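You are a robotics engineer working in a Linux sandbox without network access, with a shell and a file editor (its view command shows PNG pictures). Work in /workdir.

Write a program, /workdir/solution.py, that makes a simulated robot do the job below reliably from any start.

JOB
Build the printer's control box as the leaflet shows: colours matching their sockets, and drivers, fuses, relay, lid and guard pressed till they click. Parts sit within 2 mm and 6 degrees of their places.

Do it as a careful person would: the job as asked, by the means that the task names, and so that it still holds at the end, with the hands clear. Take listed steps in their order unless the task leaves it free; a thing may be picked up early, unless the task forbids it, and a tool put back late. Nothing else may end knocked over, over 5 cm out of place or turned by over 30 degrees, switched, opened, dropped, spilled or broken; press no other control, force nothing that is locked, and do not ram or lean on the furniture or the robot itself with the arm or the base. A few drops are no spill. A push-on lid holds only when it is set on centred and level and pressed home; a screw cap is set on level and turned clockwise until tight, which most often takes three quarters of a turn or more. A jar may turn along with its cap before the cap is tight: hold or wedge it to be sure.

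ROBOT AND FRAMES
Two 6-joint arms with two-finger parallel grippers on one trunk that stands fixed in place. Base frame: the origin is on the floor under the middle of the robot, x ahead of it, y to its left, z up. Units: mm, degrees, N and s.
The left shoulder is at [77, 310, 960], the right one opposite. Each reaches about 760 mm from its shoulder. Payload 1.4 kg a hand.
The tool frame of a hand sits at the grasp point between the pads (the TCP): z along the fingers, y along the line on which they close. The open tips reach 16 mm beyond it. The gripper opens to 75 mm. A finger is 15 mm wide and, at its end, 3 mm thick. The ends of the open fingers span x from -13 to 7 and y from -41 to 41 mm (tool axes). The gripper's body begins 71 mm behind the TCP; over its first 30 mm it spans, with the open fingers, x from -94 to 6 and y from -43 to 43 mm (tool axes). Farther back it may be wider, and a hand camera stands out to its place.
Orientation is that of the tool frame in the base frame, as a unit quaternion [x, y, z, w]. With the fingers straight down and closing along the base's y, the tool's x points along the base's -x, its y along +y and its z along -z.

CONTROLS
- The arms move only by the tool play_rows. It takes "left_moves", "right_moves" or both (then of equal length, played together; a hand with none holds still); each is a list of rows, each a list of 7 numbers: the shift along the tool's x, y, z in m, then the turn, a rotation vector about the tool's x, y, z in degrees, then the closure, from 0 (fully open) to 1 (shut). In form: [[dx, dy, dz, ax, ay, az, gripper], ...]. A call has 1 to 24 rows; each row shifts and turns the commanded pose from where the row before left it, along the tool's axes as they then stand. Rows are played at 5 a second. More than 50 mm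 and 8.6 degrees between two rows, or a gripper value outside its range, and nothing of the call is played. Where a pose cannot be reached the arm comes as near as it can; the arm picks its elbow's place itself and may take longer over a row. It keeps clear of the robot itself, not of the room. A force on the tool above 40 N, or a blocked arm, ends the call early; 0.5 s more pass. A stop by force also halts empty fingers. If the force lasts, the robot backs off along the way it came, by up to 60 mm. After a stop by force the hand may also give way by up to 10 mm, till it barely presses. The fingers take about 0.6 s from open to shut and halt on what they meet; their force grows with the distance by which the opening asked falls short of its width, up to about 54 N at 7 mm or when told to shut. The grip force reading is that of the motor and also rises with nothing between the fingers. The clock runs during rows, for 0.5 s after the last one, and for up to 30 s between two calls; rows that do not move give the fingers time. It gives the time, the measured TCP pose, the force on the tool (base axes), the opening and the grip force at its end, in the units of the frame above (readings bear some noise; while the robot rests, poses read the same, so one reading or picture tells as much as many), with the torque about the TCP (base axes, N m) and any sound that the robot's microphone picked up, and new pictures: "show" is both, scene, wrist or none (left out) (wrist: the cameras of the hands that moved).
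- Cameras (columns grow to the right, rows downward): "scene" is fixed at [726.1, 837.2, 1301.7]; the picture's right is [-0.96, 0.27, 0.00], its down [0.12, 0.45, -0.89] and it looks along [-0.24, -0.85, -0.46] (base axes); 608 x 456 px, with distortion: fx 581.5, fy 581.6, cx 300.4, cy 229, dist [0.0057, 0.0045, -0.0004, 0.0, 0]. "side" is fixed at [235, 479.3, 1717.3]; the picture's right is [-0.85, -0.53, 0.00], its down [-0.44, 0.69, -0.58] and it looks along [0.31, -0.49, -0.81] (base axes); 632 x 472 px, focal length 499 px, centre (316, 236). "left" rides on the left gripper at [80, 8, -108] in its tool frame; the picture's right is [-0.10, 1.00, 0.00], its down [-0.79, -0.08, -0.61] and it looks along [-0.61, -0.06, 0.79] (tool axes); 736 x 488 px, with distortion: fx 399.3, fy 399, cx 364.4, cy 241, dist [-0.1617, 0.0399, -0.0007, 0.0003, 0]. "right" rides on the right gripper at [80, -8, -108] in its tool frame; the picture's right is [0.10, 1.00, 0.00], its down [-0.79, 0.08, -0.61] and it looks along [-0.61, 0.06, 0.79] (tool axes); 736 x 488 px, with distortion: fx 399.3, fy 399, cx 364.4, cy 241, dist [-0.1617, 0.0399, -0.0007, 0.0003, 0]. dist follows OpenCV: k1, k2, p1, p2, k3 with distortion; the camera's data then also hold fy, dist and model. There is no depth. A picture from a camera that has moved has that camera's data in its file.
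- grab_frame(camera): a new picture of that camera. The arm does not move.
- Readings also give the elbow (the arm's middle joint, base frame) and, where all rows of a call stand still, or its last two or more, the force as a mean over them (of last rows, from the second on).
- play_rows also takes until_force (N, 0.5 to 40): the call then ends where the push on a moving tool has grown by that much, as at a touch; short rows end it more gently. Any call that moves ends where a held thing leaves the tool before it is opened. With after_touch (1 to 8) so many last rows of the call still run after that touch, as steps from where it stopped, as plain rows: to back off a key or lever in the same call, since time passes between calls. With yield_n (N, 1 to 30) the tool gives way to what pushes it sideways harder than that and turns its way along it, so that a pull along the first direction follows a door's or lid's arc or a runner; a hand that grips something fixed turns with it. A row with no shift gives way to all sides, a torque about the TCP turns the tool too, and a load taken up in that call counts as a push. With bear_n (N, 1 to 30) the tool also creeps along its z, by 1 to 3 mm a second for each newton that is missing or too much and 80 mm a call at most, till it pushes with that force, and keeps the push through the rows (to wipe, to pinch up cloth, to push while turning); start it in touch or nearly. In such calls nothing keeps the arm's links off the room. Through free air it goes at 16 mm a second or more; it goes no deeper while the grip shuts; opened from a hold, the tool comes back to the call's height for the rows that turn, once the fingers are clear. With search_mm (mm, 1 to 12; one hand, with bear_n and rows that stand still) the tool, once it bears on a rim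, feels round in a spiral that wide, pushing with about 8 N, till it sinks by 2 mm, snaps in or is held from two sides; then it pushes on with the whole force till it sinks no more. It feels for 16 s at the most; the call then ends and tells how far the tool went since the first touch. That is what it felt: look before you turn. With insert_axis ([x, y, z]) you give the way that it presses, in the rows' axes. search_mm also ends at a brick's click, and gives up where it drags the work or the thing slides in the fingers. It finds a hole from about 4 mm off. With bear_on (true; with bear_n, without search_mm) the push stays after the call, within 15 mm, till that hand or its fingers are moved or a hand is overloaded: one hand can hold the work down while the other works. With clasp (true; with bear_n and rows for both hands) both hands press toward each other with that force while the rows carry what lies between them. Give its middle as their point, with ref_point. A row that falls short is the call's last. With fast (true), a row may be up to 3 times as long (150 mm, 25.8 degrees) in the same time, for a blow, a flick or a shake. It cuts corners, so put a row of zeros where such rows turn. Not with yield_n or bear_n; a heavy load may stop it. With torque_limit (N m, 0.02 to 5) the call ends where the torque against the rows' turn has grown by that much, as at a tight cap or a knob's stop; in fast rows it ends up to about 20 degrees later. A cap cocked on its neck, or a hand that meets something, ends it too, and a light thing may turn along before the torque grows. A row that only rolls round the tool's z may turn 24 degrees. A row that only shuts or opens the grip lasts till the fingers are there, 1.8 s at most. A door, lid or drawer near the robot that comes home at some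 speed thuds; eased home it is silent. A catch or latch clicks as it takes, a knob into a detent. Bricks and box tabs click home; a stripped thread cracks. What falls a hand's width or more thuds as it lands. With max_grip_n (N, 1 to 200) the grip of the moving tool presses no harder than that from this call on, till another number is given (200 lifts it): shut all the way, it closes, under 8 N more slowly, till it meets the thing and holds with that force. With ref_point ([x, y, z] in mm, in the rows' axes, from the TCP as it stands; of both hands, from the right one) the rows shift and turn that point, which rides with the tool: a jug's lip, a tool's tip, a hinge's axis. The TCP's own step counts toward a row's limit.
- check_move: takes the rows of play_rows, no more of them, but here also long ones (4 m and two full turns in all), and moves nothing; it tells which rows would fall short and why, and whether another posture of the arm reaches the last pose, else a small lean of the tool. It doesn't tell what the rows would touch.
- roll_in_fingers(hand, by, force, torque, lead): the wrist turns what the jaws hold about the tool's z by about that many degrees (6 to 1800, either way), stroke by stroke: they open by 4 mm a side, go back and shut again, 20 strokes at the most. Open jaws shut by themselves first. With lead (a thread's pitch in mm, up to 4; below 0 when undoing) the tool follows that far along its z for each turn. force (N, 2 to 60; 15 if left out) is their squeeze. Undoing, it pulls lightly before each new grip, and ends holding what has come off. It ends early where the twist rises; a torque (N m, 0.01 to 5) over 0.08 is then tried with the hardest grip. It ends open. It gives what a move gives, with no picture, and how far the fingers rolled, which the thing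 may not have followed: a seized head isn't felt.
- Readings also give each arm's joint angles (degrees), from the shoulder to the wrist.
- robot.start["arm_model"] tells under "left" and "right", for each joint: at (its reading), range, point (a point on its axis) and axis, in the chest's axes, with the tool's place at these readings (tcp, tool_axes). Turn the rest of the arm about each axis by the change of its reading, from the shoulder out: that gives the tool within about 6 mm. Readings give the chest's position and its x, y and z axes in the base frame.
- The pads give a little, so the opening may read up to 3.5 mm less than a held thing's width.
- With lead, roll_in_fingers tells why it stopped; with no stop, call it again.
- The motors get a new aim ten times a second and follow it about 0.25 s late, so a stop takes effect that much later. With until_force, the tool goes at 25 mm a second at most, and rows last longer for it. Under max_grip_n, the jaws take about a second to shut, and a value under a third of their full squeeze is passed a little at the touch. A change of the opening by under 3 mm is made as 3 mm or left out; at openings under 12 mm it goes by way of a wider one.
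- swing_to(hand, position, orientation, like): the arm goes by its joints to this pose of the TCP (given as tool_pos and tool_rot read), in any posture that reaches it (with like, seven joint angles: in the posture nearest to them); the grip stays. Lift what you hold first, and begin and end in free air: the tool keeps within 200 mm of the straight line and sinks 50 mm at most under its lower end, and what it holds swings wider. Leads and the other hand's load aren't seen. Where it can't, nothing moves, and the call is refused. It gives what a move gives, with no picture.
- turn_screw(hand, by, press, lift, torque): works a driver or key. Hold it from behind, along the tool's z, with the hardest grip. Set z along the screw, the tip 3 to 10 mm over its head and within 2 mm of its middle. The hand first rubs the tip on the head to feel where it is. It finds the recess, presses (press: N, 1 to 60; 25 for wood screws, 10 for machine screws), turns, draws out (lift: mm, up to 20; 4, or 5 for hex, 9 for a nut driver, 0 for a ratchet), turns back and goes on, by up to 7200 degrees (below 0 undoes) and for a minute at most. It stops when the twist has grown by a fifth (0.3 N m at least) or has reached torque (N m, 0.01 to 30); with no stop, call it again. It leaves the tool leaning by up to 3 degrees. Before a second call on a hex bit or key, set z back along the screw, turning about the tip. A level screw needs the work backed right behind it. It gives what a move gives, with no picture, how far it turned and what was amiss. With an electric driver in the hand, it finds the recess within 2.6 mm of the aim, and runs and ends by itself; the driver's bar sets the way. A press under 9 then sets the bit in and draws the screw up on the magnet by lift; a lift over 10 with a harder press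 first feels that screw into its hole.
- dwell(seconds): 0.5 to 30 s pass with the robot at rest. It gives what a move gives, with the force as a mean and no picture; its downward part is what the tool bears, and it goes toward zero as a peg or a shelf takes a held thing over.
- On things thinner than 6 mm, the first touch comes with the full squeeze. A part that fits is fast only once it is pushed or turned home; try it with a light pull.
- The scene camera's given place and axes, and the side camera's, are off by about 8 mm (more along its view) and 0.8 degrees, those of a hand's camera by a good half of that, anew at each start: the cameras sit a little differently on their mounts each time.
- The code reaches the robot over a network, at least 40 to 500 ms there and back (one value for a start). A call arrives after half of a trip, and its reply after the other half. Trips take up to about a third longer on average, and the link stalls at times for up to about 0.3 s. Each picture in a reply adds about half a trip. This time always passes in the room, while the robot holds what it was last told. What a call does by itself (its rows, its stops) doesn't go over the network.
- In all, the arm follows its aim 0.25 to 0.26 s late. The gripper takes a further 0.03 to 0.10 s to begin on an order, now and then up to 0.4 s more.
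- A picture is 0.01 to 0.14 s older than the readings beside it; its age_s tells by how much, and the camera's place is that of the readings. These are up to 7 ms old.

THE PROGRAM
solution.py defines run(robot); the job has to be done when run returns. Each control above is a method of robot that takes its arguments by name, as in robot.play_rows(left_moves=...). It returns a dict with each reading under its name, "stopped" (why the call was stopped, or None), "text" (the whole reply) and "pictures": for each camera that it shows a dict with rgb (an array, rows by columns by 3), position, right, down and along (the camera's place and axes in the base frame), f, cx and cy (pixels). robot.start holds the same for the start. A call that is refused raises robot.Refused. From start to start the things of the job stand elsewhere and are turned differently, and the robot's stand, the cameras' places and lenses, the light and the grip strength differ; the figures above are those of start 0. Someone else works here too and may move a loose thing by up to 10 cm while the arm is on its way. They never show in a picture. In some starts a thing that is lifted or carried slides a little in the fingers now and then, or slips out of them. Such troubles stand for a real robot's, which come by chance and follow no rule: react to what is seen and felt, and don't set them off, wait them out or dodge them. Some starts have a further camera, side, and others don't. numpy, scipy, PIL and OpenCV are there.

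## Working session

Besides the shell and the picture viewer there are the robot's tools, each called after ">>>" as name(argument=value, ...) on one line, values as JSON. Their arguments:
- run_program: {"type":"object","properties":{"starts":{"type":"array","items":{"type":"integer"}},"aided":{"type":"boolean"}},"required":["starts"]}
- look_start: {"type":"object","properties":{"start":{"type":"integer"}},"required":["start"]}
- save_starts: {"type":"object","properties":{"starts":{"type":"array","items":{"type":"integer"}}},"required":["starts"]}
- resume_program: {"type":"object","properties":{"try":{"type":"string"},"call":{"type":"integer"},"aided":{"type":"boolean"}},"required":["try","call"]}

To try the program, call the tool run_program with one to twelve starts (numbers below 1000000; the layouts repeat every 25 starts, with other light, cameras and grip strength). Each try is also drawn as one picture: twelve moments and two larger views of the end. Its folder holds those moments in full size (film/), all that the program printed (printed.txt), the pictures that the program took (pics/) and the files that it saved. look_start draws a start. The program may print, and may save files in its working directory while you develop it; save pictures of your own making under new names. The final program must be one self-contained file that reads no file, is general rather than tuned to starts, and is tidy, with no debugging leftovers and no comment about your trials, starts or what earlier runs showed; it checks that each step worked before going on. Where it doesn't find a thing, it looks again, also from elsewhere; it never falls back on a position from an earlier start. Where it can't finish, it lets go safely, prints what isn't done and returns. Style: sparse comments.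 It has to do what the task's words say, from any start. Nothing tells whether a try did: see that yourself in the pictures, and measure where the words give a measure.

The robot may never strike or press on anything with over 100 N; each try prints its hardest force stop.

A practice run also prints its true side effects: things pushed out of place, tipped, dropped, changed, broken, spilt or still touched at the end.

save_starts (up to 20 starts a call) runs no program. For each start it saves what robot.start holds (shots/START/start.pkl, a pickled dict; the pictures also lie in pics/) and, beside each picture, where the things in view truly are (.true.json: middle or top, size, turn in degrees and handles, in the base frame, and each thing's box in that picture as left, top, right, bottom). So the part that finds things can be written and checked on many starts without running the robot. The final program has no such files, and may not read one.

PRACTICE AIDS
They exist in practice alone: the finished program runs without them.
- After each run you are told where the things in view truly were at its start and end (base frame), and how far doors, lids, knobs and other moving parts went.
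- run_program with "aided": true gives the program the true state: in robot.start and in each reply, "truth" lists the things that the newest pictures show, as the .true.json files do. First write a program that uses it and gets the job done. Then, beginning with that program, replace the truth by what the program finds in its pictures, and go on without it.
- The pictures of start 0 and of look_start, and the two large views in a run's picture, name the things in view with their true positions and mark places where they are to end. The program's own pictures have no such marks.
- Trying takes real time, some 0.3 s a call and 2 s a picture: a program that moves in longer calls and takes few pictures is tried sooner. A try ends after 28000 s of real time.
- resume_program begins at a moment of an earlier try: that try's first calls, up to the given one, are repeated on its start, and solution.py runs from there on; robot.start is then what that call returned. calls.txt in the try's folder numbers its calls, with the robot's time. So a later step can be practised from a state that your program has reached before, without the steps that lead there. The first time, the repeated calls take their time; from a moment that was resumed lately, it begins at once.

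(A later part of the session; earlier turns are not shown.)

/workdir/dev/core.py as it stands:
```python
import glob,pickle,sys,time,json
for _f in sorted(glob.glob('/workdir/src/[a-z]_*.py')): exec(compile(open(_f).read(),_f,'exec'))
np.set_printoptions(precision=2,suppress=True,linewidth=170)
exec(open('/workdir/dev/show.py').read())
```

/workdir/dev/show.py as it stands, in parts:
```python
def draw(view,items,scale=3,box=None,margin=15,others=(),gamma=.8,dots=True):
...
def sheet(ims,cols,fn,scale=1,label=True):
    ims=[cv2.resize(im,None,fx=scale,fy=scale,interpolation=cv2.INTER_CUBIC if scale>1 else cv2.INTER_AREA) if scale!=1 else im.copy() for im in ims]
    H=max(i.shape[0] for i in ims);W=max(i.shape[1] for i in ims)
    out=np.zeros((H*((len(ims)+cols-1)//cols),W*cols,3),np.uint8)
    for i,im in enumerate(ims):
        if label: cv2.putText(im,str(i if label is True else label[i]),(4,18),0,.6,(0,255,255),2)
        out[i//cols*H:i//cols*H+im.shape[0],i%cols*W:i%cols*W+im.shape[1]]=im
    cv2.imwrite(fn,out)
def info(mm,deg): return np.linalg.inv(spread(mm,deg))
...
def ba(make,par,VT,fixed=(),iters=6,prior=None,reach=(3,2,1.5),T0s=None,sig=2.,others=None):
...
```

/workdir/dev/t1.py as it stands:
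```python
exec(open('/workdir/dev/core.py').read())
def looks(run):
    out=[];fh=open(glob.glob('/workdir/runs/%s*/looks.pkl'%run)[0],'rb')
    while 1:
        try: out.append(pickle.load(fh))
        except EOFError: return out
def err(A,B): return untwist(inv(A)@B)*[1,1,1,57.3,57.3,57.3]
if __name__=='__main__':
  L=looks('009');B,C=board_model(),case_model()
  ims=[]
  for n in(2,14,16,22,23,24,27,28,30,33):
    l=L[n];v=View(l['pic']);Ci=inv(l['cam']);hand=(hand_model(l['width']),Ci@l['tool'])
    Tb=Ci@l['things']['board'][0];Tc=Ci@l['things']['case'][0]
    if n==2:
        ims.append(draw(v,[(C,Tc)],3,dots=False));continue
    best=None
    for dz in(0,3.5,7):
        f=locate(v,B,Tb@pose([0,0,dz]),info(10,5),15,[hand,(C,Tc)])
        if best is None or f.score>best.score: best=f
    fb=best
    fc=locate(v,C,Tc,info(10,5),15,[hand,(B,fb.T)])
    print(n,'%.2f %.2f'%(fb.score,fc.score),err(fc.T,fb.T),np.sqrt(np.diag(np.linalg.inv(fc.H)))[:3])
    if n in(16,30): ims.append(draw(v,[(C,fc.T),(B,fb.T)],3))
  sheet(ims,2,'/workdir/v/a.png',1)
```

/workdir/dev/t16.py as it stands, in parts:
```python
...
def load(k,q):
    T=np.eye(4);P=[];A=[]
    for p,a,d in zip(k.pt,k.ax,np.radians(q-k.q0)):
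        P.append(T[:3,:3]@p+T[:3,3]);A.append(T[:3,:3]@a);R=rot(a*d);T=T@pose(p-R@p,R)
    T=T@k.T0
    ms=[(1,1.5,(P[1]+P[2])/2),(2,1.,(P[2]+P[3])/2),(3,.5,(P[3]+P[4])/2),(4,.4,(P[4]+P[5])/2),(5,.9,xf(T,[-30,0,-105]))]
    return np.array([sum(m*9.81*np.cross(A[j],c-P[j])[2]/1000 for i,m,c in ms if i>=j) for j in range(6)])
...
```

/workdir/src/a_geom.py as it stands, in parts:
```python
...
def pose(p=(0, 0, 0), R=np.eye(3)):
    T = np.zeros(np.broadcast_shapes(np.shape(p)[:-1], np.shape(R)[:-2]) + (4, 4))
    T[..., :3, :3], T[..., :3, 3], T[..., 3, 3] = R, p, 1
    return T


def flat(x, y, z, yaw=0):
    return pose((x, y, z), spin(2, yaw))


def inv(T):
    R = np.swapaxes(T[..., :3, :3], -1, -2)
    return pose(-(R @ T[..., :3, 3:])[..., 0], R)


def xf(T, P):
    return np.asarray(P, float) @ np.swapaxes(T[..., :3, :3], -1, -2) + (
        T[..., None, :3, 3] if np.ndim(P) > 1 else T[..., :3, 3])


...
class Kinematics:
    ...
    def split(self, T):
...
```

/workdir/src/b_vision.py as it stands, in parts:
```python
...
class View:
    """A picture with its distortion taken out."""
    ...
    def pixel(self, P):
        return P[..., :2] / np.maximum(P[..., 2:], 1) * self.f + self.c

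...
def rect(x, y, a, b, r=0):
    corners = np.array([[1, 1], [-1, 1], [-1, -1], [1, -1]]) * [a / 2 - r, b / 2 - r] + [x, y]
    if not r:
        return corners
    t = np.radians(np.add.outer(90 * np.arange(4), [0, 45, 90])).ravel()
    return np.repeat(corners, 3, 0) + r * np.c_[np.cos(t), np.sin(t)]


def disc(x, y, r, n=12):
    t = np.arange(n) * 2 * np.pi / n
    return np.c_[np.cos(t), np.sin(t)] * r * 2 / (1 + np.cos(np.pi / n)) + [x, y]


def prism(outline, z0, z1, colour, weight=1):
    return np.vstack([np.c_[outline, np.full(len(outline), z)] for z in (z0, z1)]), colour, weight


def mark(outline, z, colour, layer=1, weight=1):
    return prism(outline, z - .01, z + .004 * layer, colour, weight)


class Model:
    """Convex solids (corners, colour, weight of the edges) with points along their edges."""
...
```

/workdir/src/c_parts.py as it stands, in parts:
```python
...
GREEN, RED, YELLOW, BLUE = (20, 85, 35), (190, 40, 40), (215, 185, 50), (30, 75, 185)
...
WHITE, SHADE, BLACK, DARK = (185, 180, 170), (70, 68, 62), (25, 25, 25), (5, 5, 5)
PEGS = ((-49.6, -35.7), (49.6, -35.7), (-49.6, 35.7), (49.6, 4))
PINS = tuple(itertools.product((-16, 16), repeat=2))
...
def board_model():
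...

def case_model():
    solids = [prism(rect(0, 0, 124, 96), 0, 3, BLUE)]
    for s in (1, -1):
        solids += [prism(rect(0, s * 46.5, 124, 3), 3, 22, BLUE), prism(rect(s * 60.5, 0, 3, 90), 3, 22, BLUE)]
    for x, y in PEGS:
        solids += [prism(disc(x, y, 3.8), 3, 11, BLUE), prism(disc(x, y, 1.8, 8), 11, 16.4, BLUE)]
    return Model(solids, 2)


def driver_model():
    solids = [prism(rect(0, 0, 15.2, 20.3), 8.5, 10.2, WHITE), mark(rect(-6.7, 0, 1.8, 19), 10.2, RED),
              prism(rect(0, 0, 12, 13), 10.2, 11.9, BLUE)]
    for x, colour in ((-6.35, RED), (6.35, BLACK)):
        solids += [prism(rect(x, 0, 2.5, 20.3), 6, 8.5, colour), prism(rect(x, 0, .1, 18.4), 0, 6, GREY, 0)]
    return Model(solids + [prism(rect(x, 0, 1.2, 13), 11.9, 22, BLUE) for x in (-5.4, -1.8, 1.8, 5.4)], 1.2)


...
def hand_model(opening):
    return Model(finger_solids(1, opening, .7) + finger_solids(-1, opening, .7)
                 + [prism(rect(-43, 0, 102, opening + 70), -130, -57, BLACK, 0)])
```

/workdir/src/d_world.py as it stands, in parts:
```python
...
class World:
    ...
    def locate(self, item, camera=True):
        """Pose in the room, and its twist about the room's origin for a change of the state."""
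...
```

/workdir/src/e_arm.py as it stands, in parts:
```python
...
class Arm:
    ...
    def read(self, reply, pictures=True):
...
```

View /workdir/v/a.png

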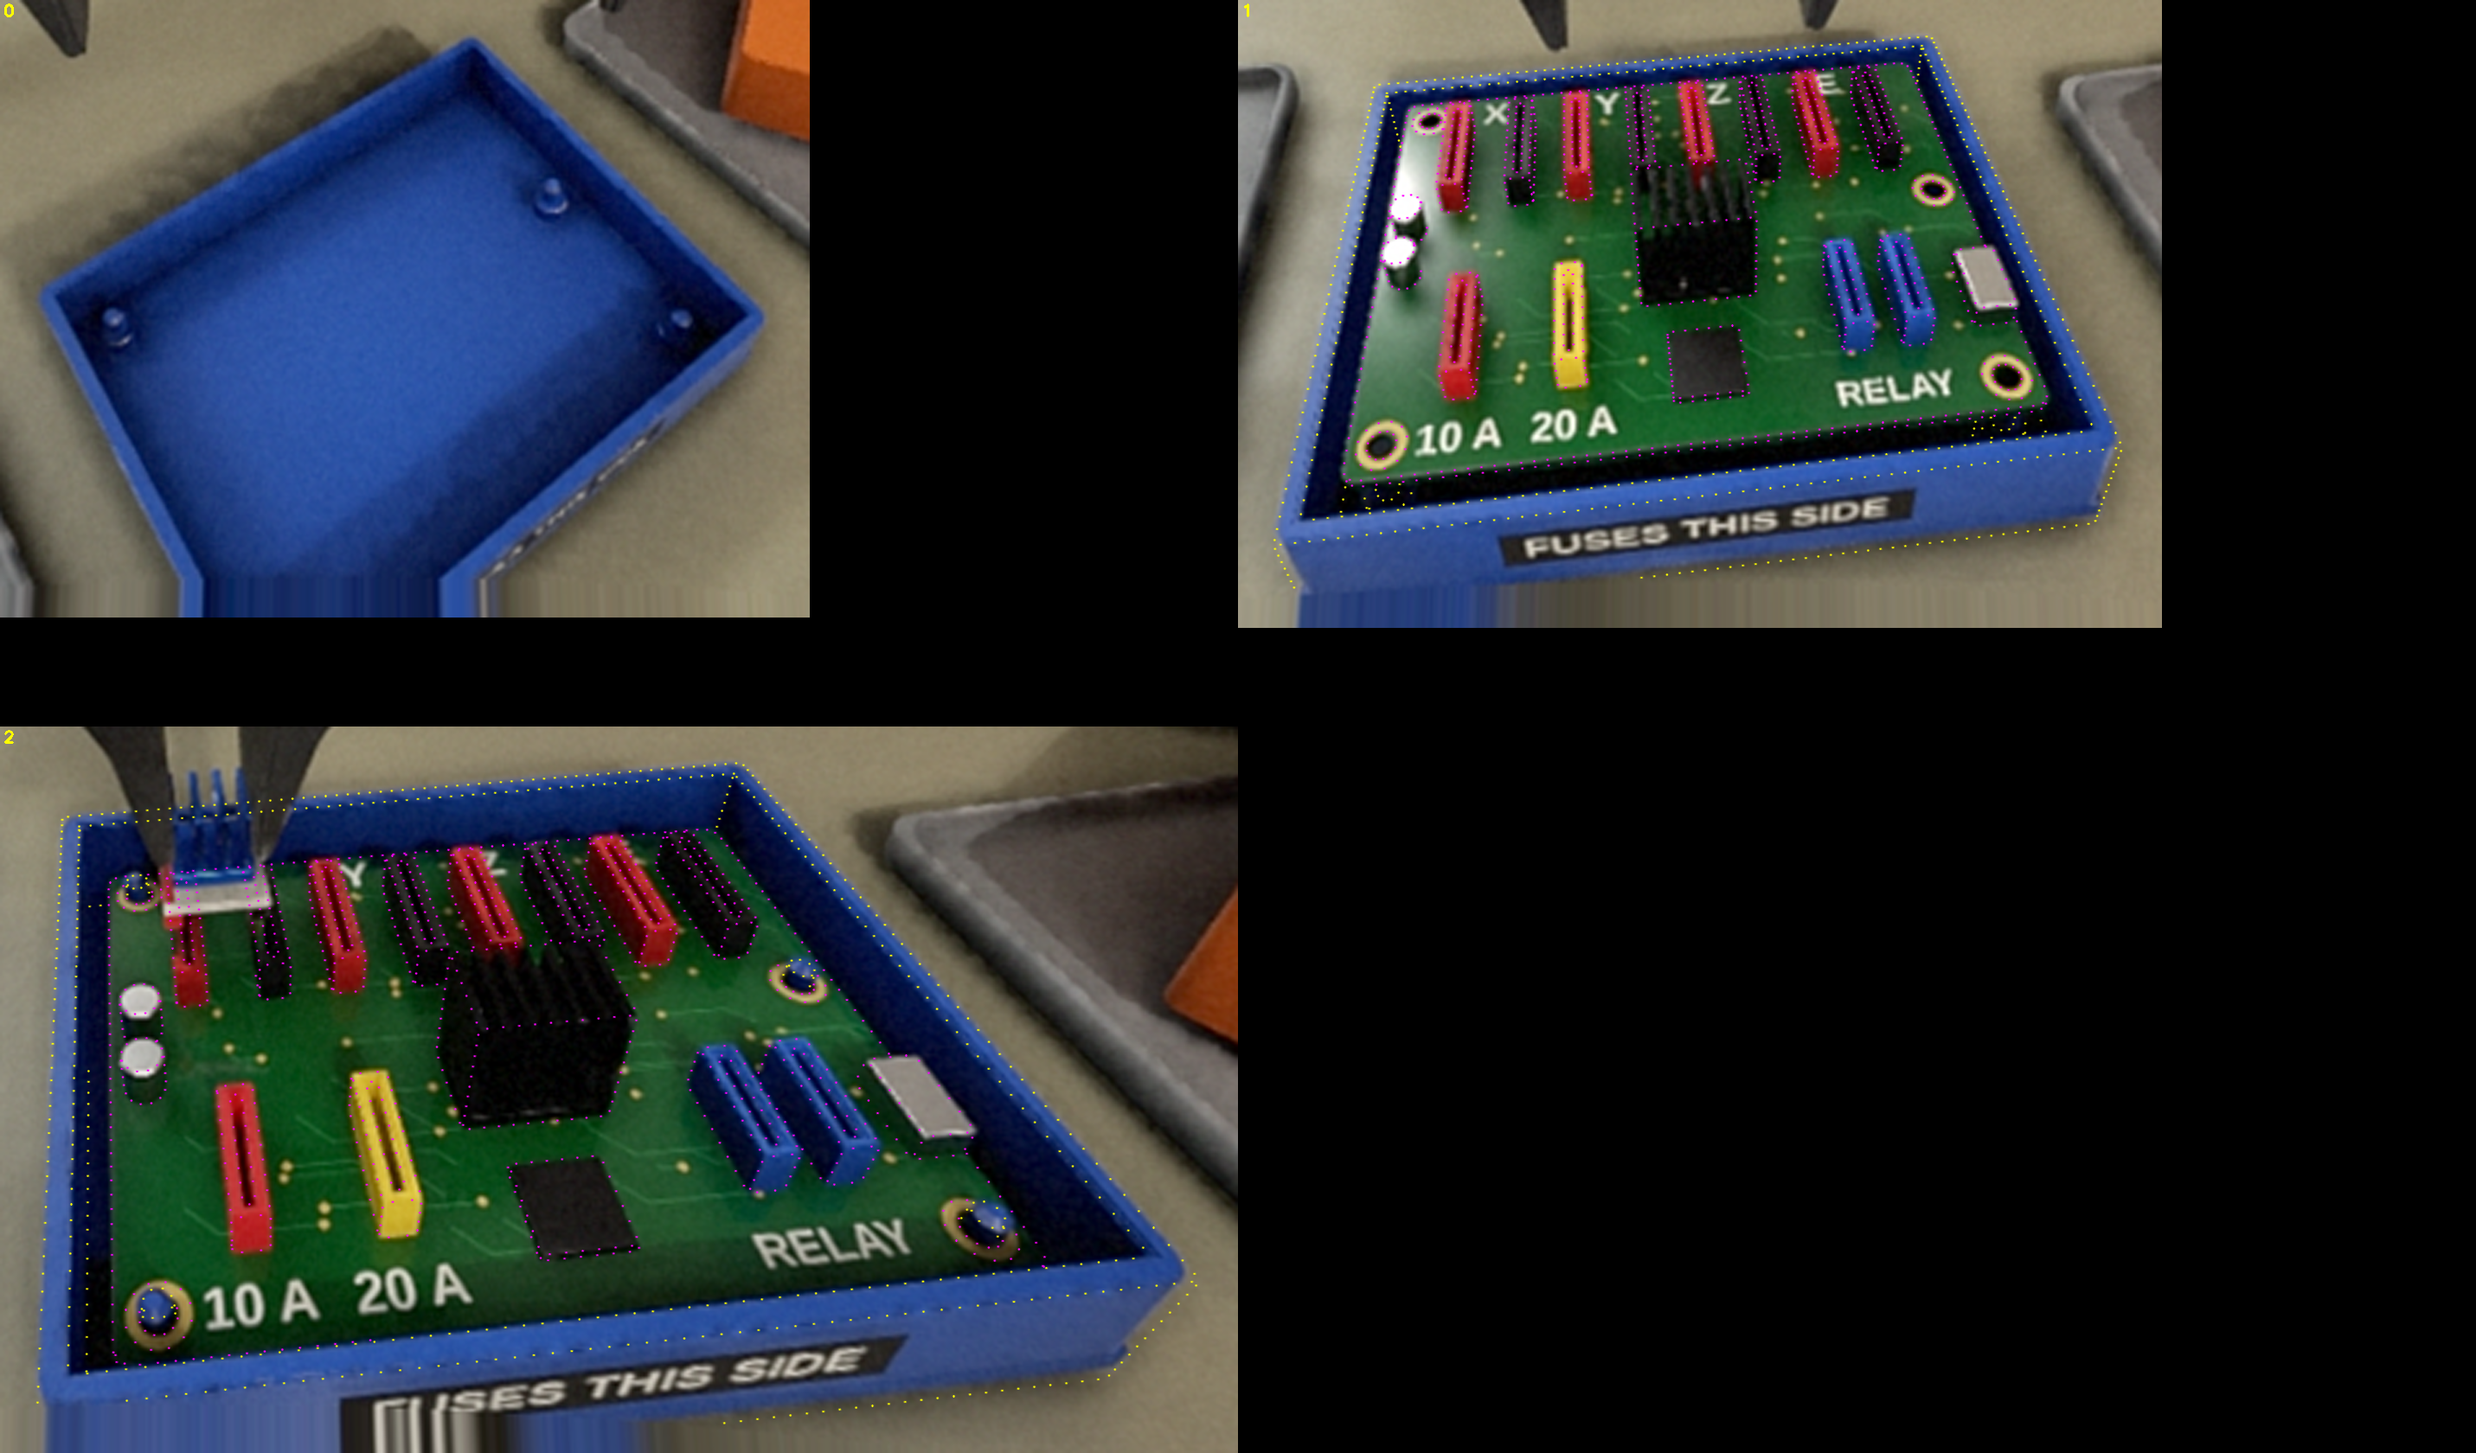

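```bash
cd /workdir && cat > dev/t2.py <<'E'
exec(open('/workdir/dev/t1.py').read().split("if __name__")[0])
L=looks('009');B=board_model()
def mk(a=124,b=96,h=22,wa=3,wb=3,r=2,fl=3,pr=3.8,ph=11,qr=1.8,qh=17.5,px=49.6,py=35.7,pk=4):
    out=rect(0,0,a,b,r)
    S=[prism(out,0,fl,BLUE)]
    for s in(1,-1):
        S+=[prism(s*np.vstack([out[:6],[[-a/2,b/2-wb],[a/2,b/2-wb]]]),fl,h,BLUE),prism(rect(s*(a-wa)/2,0,wa,b-2*wb),fl,h,BLUE)]
    for x,y in((-px,-py),(px,-py),(-px,py),(px,pk)): S+=[prism(disc(x,y,pr),fl,ph,BLUE),prism(disc(x,y,qr,8),ph,qh,BLUE)]
    return Model(S,2)
C=mk();VT=[];O=[];Bs=[]
for n in(1,2,8,9,14,16,22,23,24,30):
    l=L[n];v=View(l['pic']);Ci=inv(l['cam']);hand=(hand_model(l['width']),Ci@l['tool'])
    Tb=Ci@l['things']['board'][0];Tc=Ci@l['things']['case'][0]
    fb=max((locate(v,B,Tb@pose([0,0,dz]),info(10,5),15,[hand,(C,Tc)]) for dz in((0,) if n<16 else(0,3.5,7))),key=lambda f:f.score) if n>2 else None
    o=[hand]+([(B,fb.T)] if fb else [])
    fc=locate(v,C,Tc,info(10,5),15,o);VT.append((v,fc.T));O.append(o);Bs.append(fb)
par=dict(a=124,b=96,h=22,wa=3,wb=3,r=2,fl=3,pr=3.8,ph=11,qr=1.8,qh=17.5,px=49.6,py=35.7,pk=4)
par,VT=ba(mk,par,VT,fixed=('a',),others=O,iters=8)
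C=mk(**par)
for (v,T),fb in zip(VT,Bs):
    if fb: print(err(T,fb.T))
v,T=VT[-1];uv=v.pixel(xf(T,np.array([62,-48,11.])));v2,T2=VT[1];u2=v2.pixel(xf(T2,np.array([50,4,11.])));u3=v2.pixel(xf(T2,np.array([55,-40,11.])))
bx=lambda u:np.r_[u-40,u+40]
sheet([draw(v,[(C,T)],6,bx(uv),others=O[-1],gamma=.6),draw(v2,[(C,T2)],6,bx(u2),gamma=.6),draw(v2,[(C,T2)],6,bx(u3),gamma=.6),draw(v,[(C,T)],6,bx(uv),gamma=.6,dots=False),draw(v2,[(C,T2)],6,bx(u2),gamma=.6,dots=False),draw(v2,[(C,T2)],6,bx(u3),gamma=.6,dots=False)],3,'/workdir/v/a.png')
E
python dev/t2.py
```

```text
scores [0.57 0.59 0.56 0.58 0.62 0.69 0.75 0.67 0.68 0.68] rms 0.20083630661430094
a=124.00, b=95.86, h=22.62, wa=3.05, wb=2.65, r=2.05, fl=2.88, pr=3.85, ph=11.17, qr=1.86, qh=17.14, px=49.97, py=35.87, pk=3.77
[-6.02  1.18 43.94 -4.62 -0.41 -0.75]
[-2.48 -0.63 21.75  1.    1.12  0.87]
[ 1.06  0.25 18.65  1.1   0.82  0.68]
[ 0.3   1.78 18.72 -0.22 -0.05 -0.08]
[ 0.32  1.74 18.66  0.03  0.01  0.01]
[ 0.33  1.98 18.46 -0.07 -0.06 -0.08]
[ 0.03 -0.5  12.62 -0.23  0.04 -0.14]
[ 0.07 -0.41 12.54 -0.23 -0.   -0.17]
```

View /workdir/v/a.png

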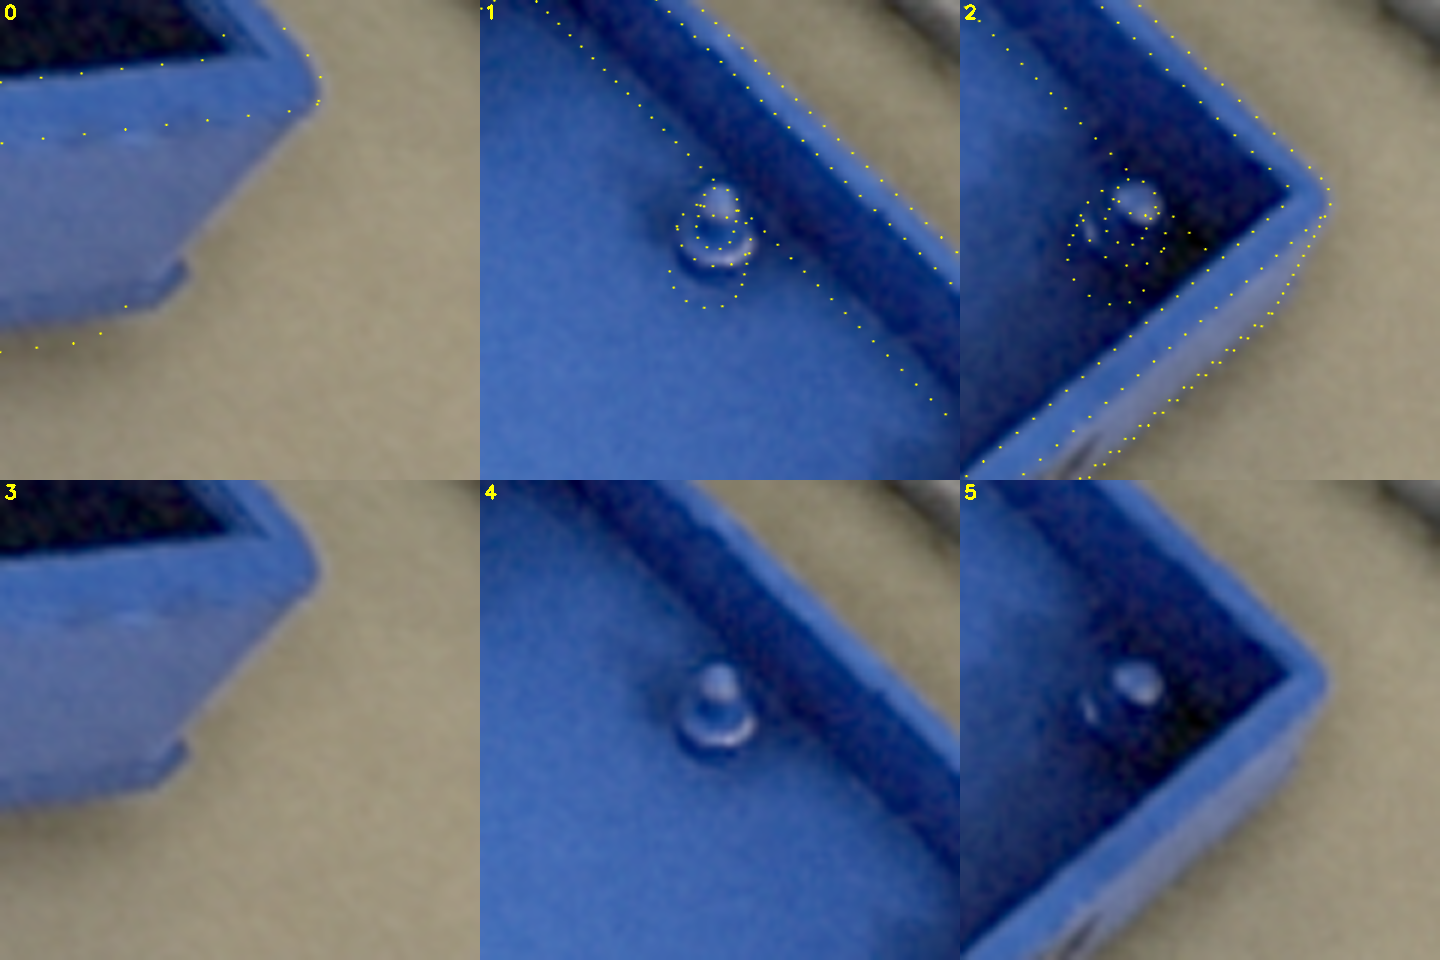

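```bash
cd /workdir && python - <<'E'
s=open('dev/t2.py').read()
s=s.replace("r=2,fl=3,","r=2,z0=2,fl=5,").replace("S=[prism(out,0,fl,BLUE)]","S=[prism(rect(0,0,a-.2,b-.2,.6),z0,fl,BLUE)]").replace("fixed=('a',)","fixed=('a','h')")
s=s.replace("prism(disc(x,y,qr,8),ph,qh,BLUE)]","(np.vstack([prism(disc(x,y,qr,8),ph,qh-2,BLUE)[0],np.c_[disc(x,y,.7,8),[qh]*8]]),BLUE,1)]").replace("qh=17.5","qh=17.8")
open('dev/t2.py','w').write(s)
E
python dev/t2.py
```

```text
scores [0.7  0.63 0.65 0.67 0.72 0.74 0.76 0.69 0.69 0.71] rms 0.18578396699616012
a=124.00, b=96.28, h=22.00, wa=3.08, wb=2.91, r=3.03, z0=2.84, fl=6.47, pr=3.99, ph=11.04, qr=1.91, qh=18.10, px=49.77, py=35.82, pk=3.90
[-5.23 -0.28 46.58 -0.49  1.26  0.2 ]
[-3.15  1.14 21.45 -0.13  0.46  0.35]
[ 0.37  1.96 18.34 -0.05  0.08  0.06]
[ 0.32  1.99 18.13 -0.16  0.01 -0.05]
[ 0.33  1.97 18.08  0.02  0.06  0.02]
[ 0.34  2.13 17.9  -0.08 -0.03 -0.06]
[ 0.04 -0.32 12.02 -0.18  0.03 -0.15]
[ 0.07 -0.21 11.9  -0.18 -0.03 -0.18]
```

View /workdir/v/a.png

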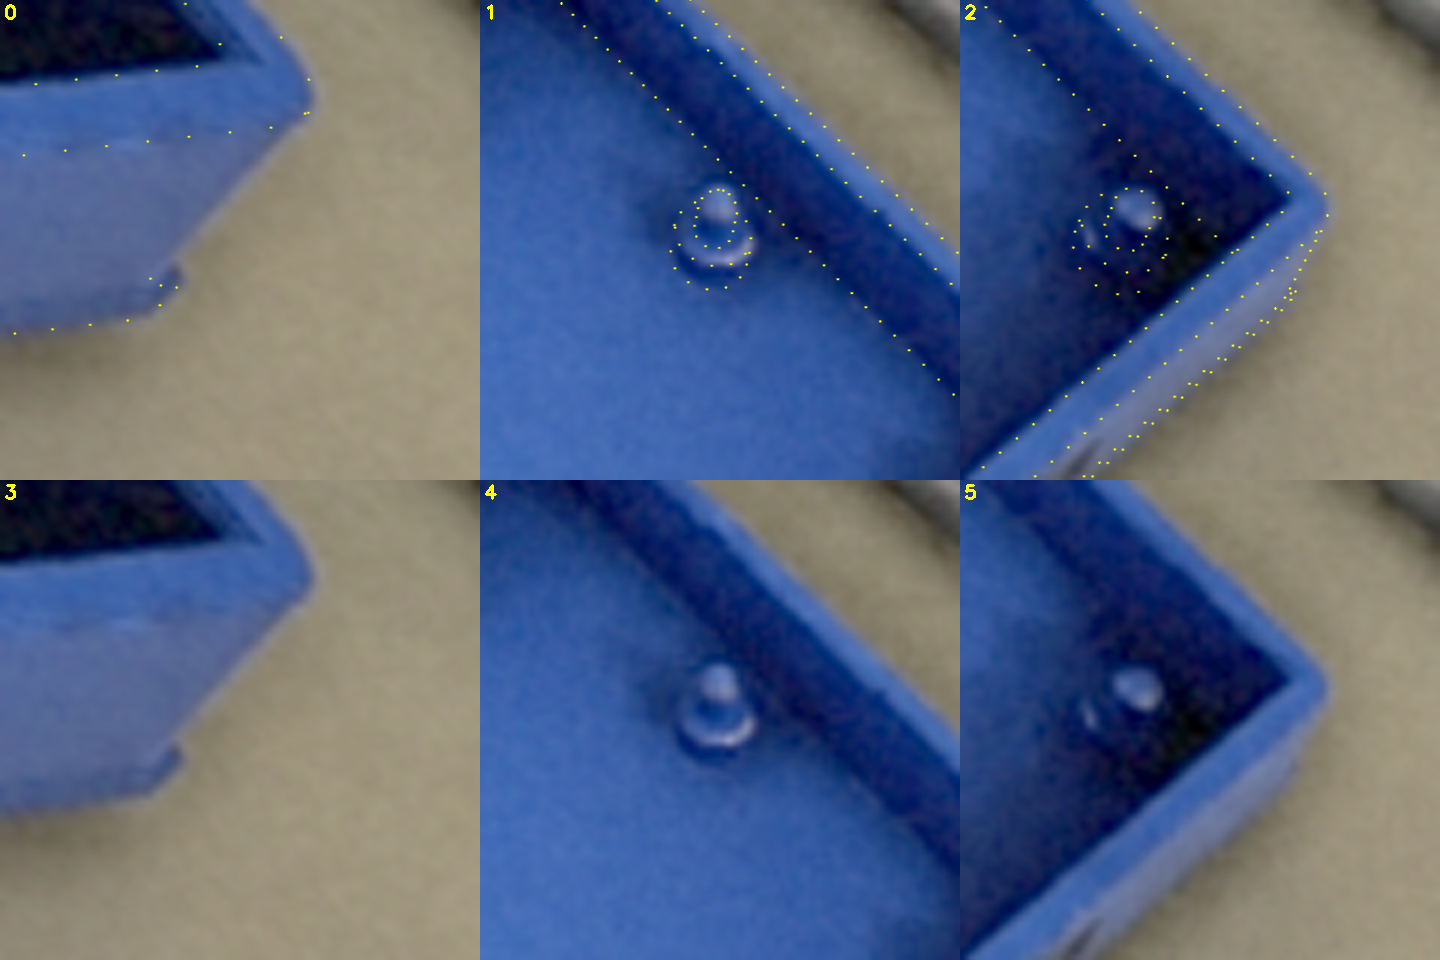

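```bash
cd /workdir && python - <<'E'
s=open('src/c_parts.py').read()
a=s.index('def case_model');b=s.index('def driver_model')
s=s[:a]+'''def case_model():
    solids, outer = [prism(rect(0, 0, 123.8, 96, .6), 2.9, 6.3, BLUE)], rect(0, 0, 124, 96.2, 3)
    for s in (1, -1):
        solids += [prism(s * outer[:6], 6.3, 22, BLUE), prism(rect(s * 60.5, 0, 3, 90.2), 6.3, 22, BLUE)]
    for x, y in PEGS:
        solids += [prism(disc(x, y, 4), 6.3, 11.3, BLUE), peg(x, y, 1.9, 11.3, 18, BLUE)]
    return Model(solids, 2)


'''+s[b:]
s=s.replace("PEGS = ((-49.6, -35.7), (49.6, -35.7), (-49.6, 35.7), (49.6, 4))","PEGS = ((-49.7, -35.7), (49.7, -35.7), (-49.7, 35.7), (49.7, 4))")
open('src/c_parts.py','w').write(s)
s=open('src/b_vision.py').read()
s=s.replace('''def mark(''','''def peg(x, y, r, z0, z1, colour):
    shank = prism(disc(x, y, r, 8), z0, z1 - r, colour)[0]
    return np.vstack([shank, np.c_[disc(x, y, r / 3, 8), np.full(8, z1)]]), colour, 1


def mark(''')
open('src/b_vision.py','w').write(s)
E
cat > dev/t3.py <<'E'
exec(open('/workdir/dev/t1.py').read().split("if __name__")[0])
L=looks('009');B=board_model();C=case_model();D=driver_model();ims=[]
for n in(19,20,21,22,23,24,27,28,29,30,33):
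    l=L[n];v=View(l['pic']);Ci=inv(l['cam']);hand=(hand_model(l['width']),Ci@l['tool'])
    Tb=Ci@l['things']['board'][0];Td=Ci@l['things']['driver0'][0]
    fd=locate(v,D,Td,info(10,5),5,[hand])
    print(n,'%.2f'%fd.score,'free-est',err(Td,fd.T),np.sqrt(np.diag(np.linalg.inv(fd.H)))[:3],end=' ')
    if n>21:
        fb=max((locate(v,B,Tb@pose([0,0,dz]),info(10,5),15,[hand,(D,Td)]) for dz in(-7,-3.5,0,3.5,7)),key=lambda f:f.score)
        print('%.2f'%fb.score,err(fb.T@flat(-36,21,3.1),Td),end='')
    print()
    if n in(19,21,24,30):
        u=v.pixel(xf(Td,np.array([0,0,8.])));bx=np.r_[u-40,u+40]
        ims+=[draw(v,[(D,Td)]+([(B,fb.T)] if n>21 else []),6,bx,others=[hand],gamma=.6),draw(v,[],6,bx,gamma=.6)]
sheet(ims,4,'/workdir/v/a.png')
E
python dev/t3.py
```

```text
19 0.78 free-est [ 0.18  1.44 -1.87 -1.74 -0.09 -0.35] [0.13 0.71 0.51] 
20 0.80 free-est [ 0.14  0.73 -1.42 -2.51 -0.11 -0.32] [0.23 0.96 0.68] 
21 0.74 free-est [ 0.07  0.66 -1.37 -2.55  0.23 -0.3 ] [0.26 0.97 0.7 ] 
22 0.78 free-est [ 0.04  0.65 -1.48 -2.92  0.31 -0.18] [0.22 0.92 0.63] 0.68 [-1.06  2.49 36.35  0.06 -0.04  0.42]
23 0.75 free-est [ 0.07  0.42 -1.31 -3.09  0.16 -0.07] [0.25 1.01 0.7 ] 0.60 [-2.23 -1.66 11.41 -0.44 -0.24 -0.13]
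24 0.74 free-est [ 0.15  0.47 -1.38 -3.23 -0.06 -0.18] [0.25 1.02 0.7 ] 0.58 [ 1.16  2.91 14.77 -0.17 -0.59  0.39]
27 0.74 free-est [ 0.15  0.18 -1.15 -3.37 -0.14 -0.34] [0.27 1.02 0.7 ] 0.54 [ 0.4   2.3  12.36 -0.44 -0.35  0.4 ]
28 0.70 free-est [ 0.03  0.11 -1.01 -3.12  0.14 -0.48] [0.26 1.04 0.71] 0.56 [ 0.04  1.85 10.86 -0.77 -0.43  0.49]
29 0.74 free-est [ 0.01 -0.43 -0.09 -1.75  0.02 -0.  ] [0.23 0.99 0.73] 0.56 [-2.03 -0.31  8.48 -0.94  0.04  0.38]
30 0.73 free-est [ 0.08 -0.24 -0.38 -2.09 -0.06 -0.17] [0.23 1.04 0.77] 0.55 [-2.07 -0.28  8.64 -0.3   0.13  0.47]
33 0.75 free-est [ 0.02 -0.04 -0.35 -1.4   0.05 -0.07] [0.19 1.04 0.79] 0.56 [-2.13 -0.52  8.5  -0.14  0.23  0.73]
```

View /workdir/v/a.png

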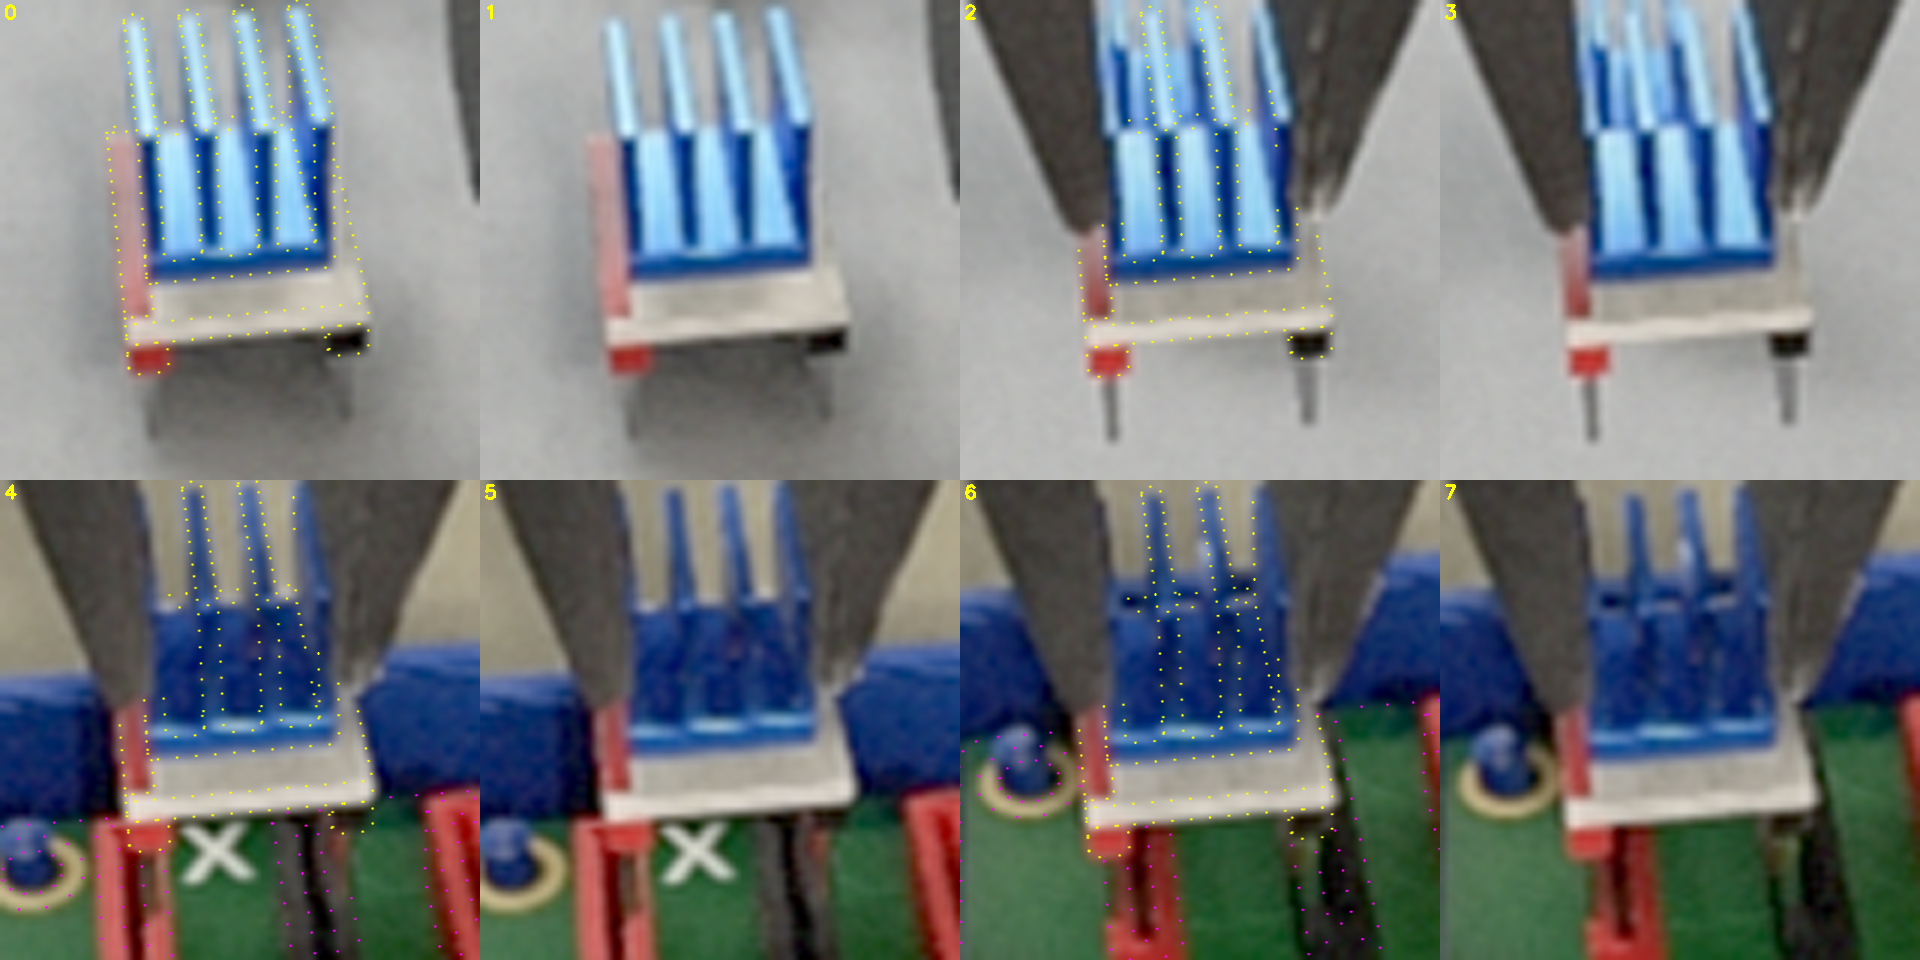

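```bash
cd /workdir && cat > dev/t4.py <<'E'
exec(open('/workdir/dev/t1.py').read().split("if __name__")[0])
log=pickle.load(open('runs/004_start6/log.pkl','rb'))
print(type(log),len(log),type(log[0]))
ims=[];lab=[]
for i,o in enumerate(log):
    o=o if isinstance(o,dict) else [x for x in o if isinstance(x,dict)][0]
    for k,p in o.get('pictures',{}).items():
        if k in('left','right'): ims.append(np.ascontiguousarray(p['rgb'][::-1,::-1,::-1]));lab.append('%d%s'%(i,k[0]))
sheet(ims,6,'v/a.png',.4,label=lab)
E
python dev/t4.py
```

```text
<class 'list'> 195 <class 'dict'>
```

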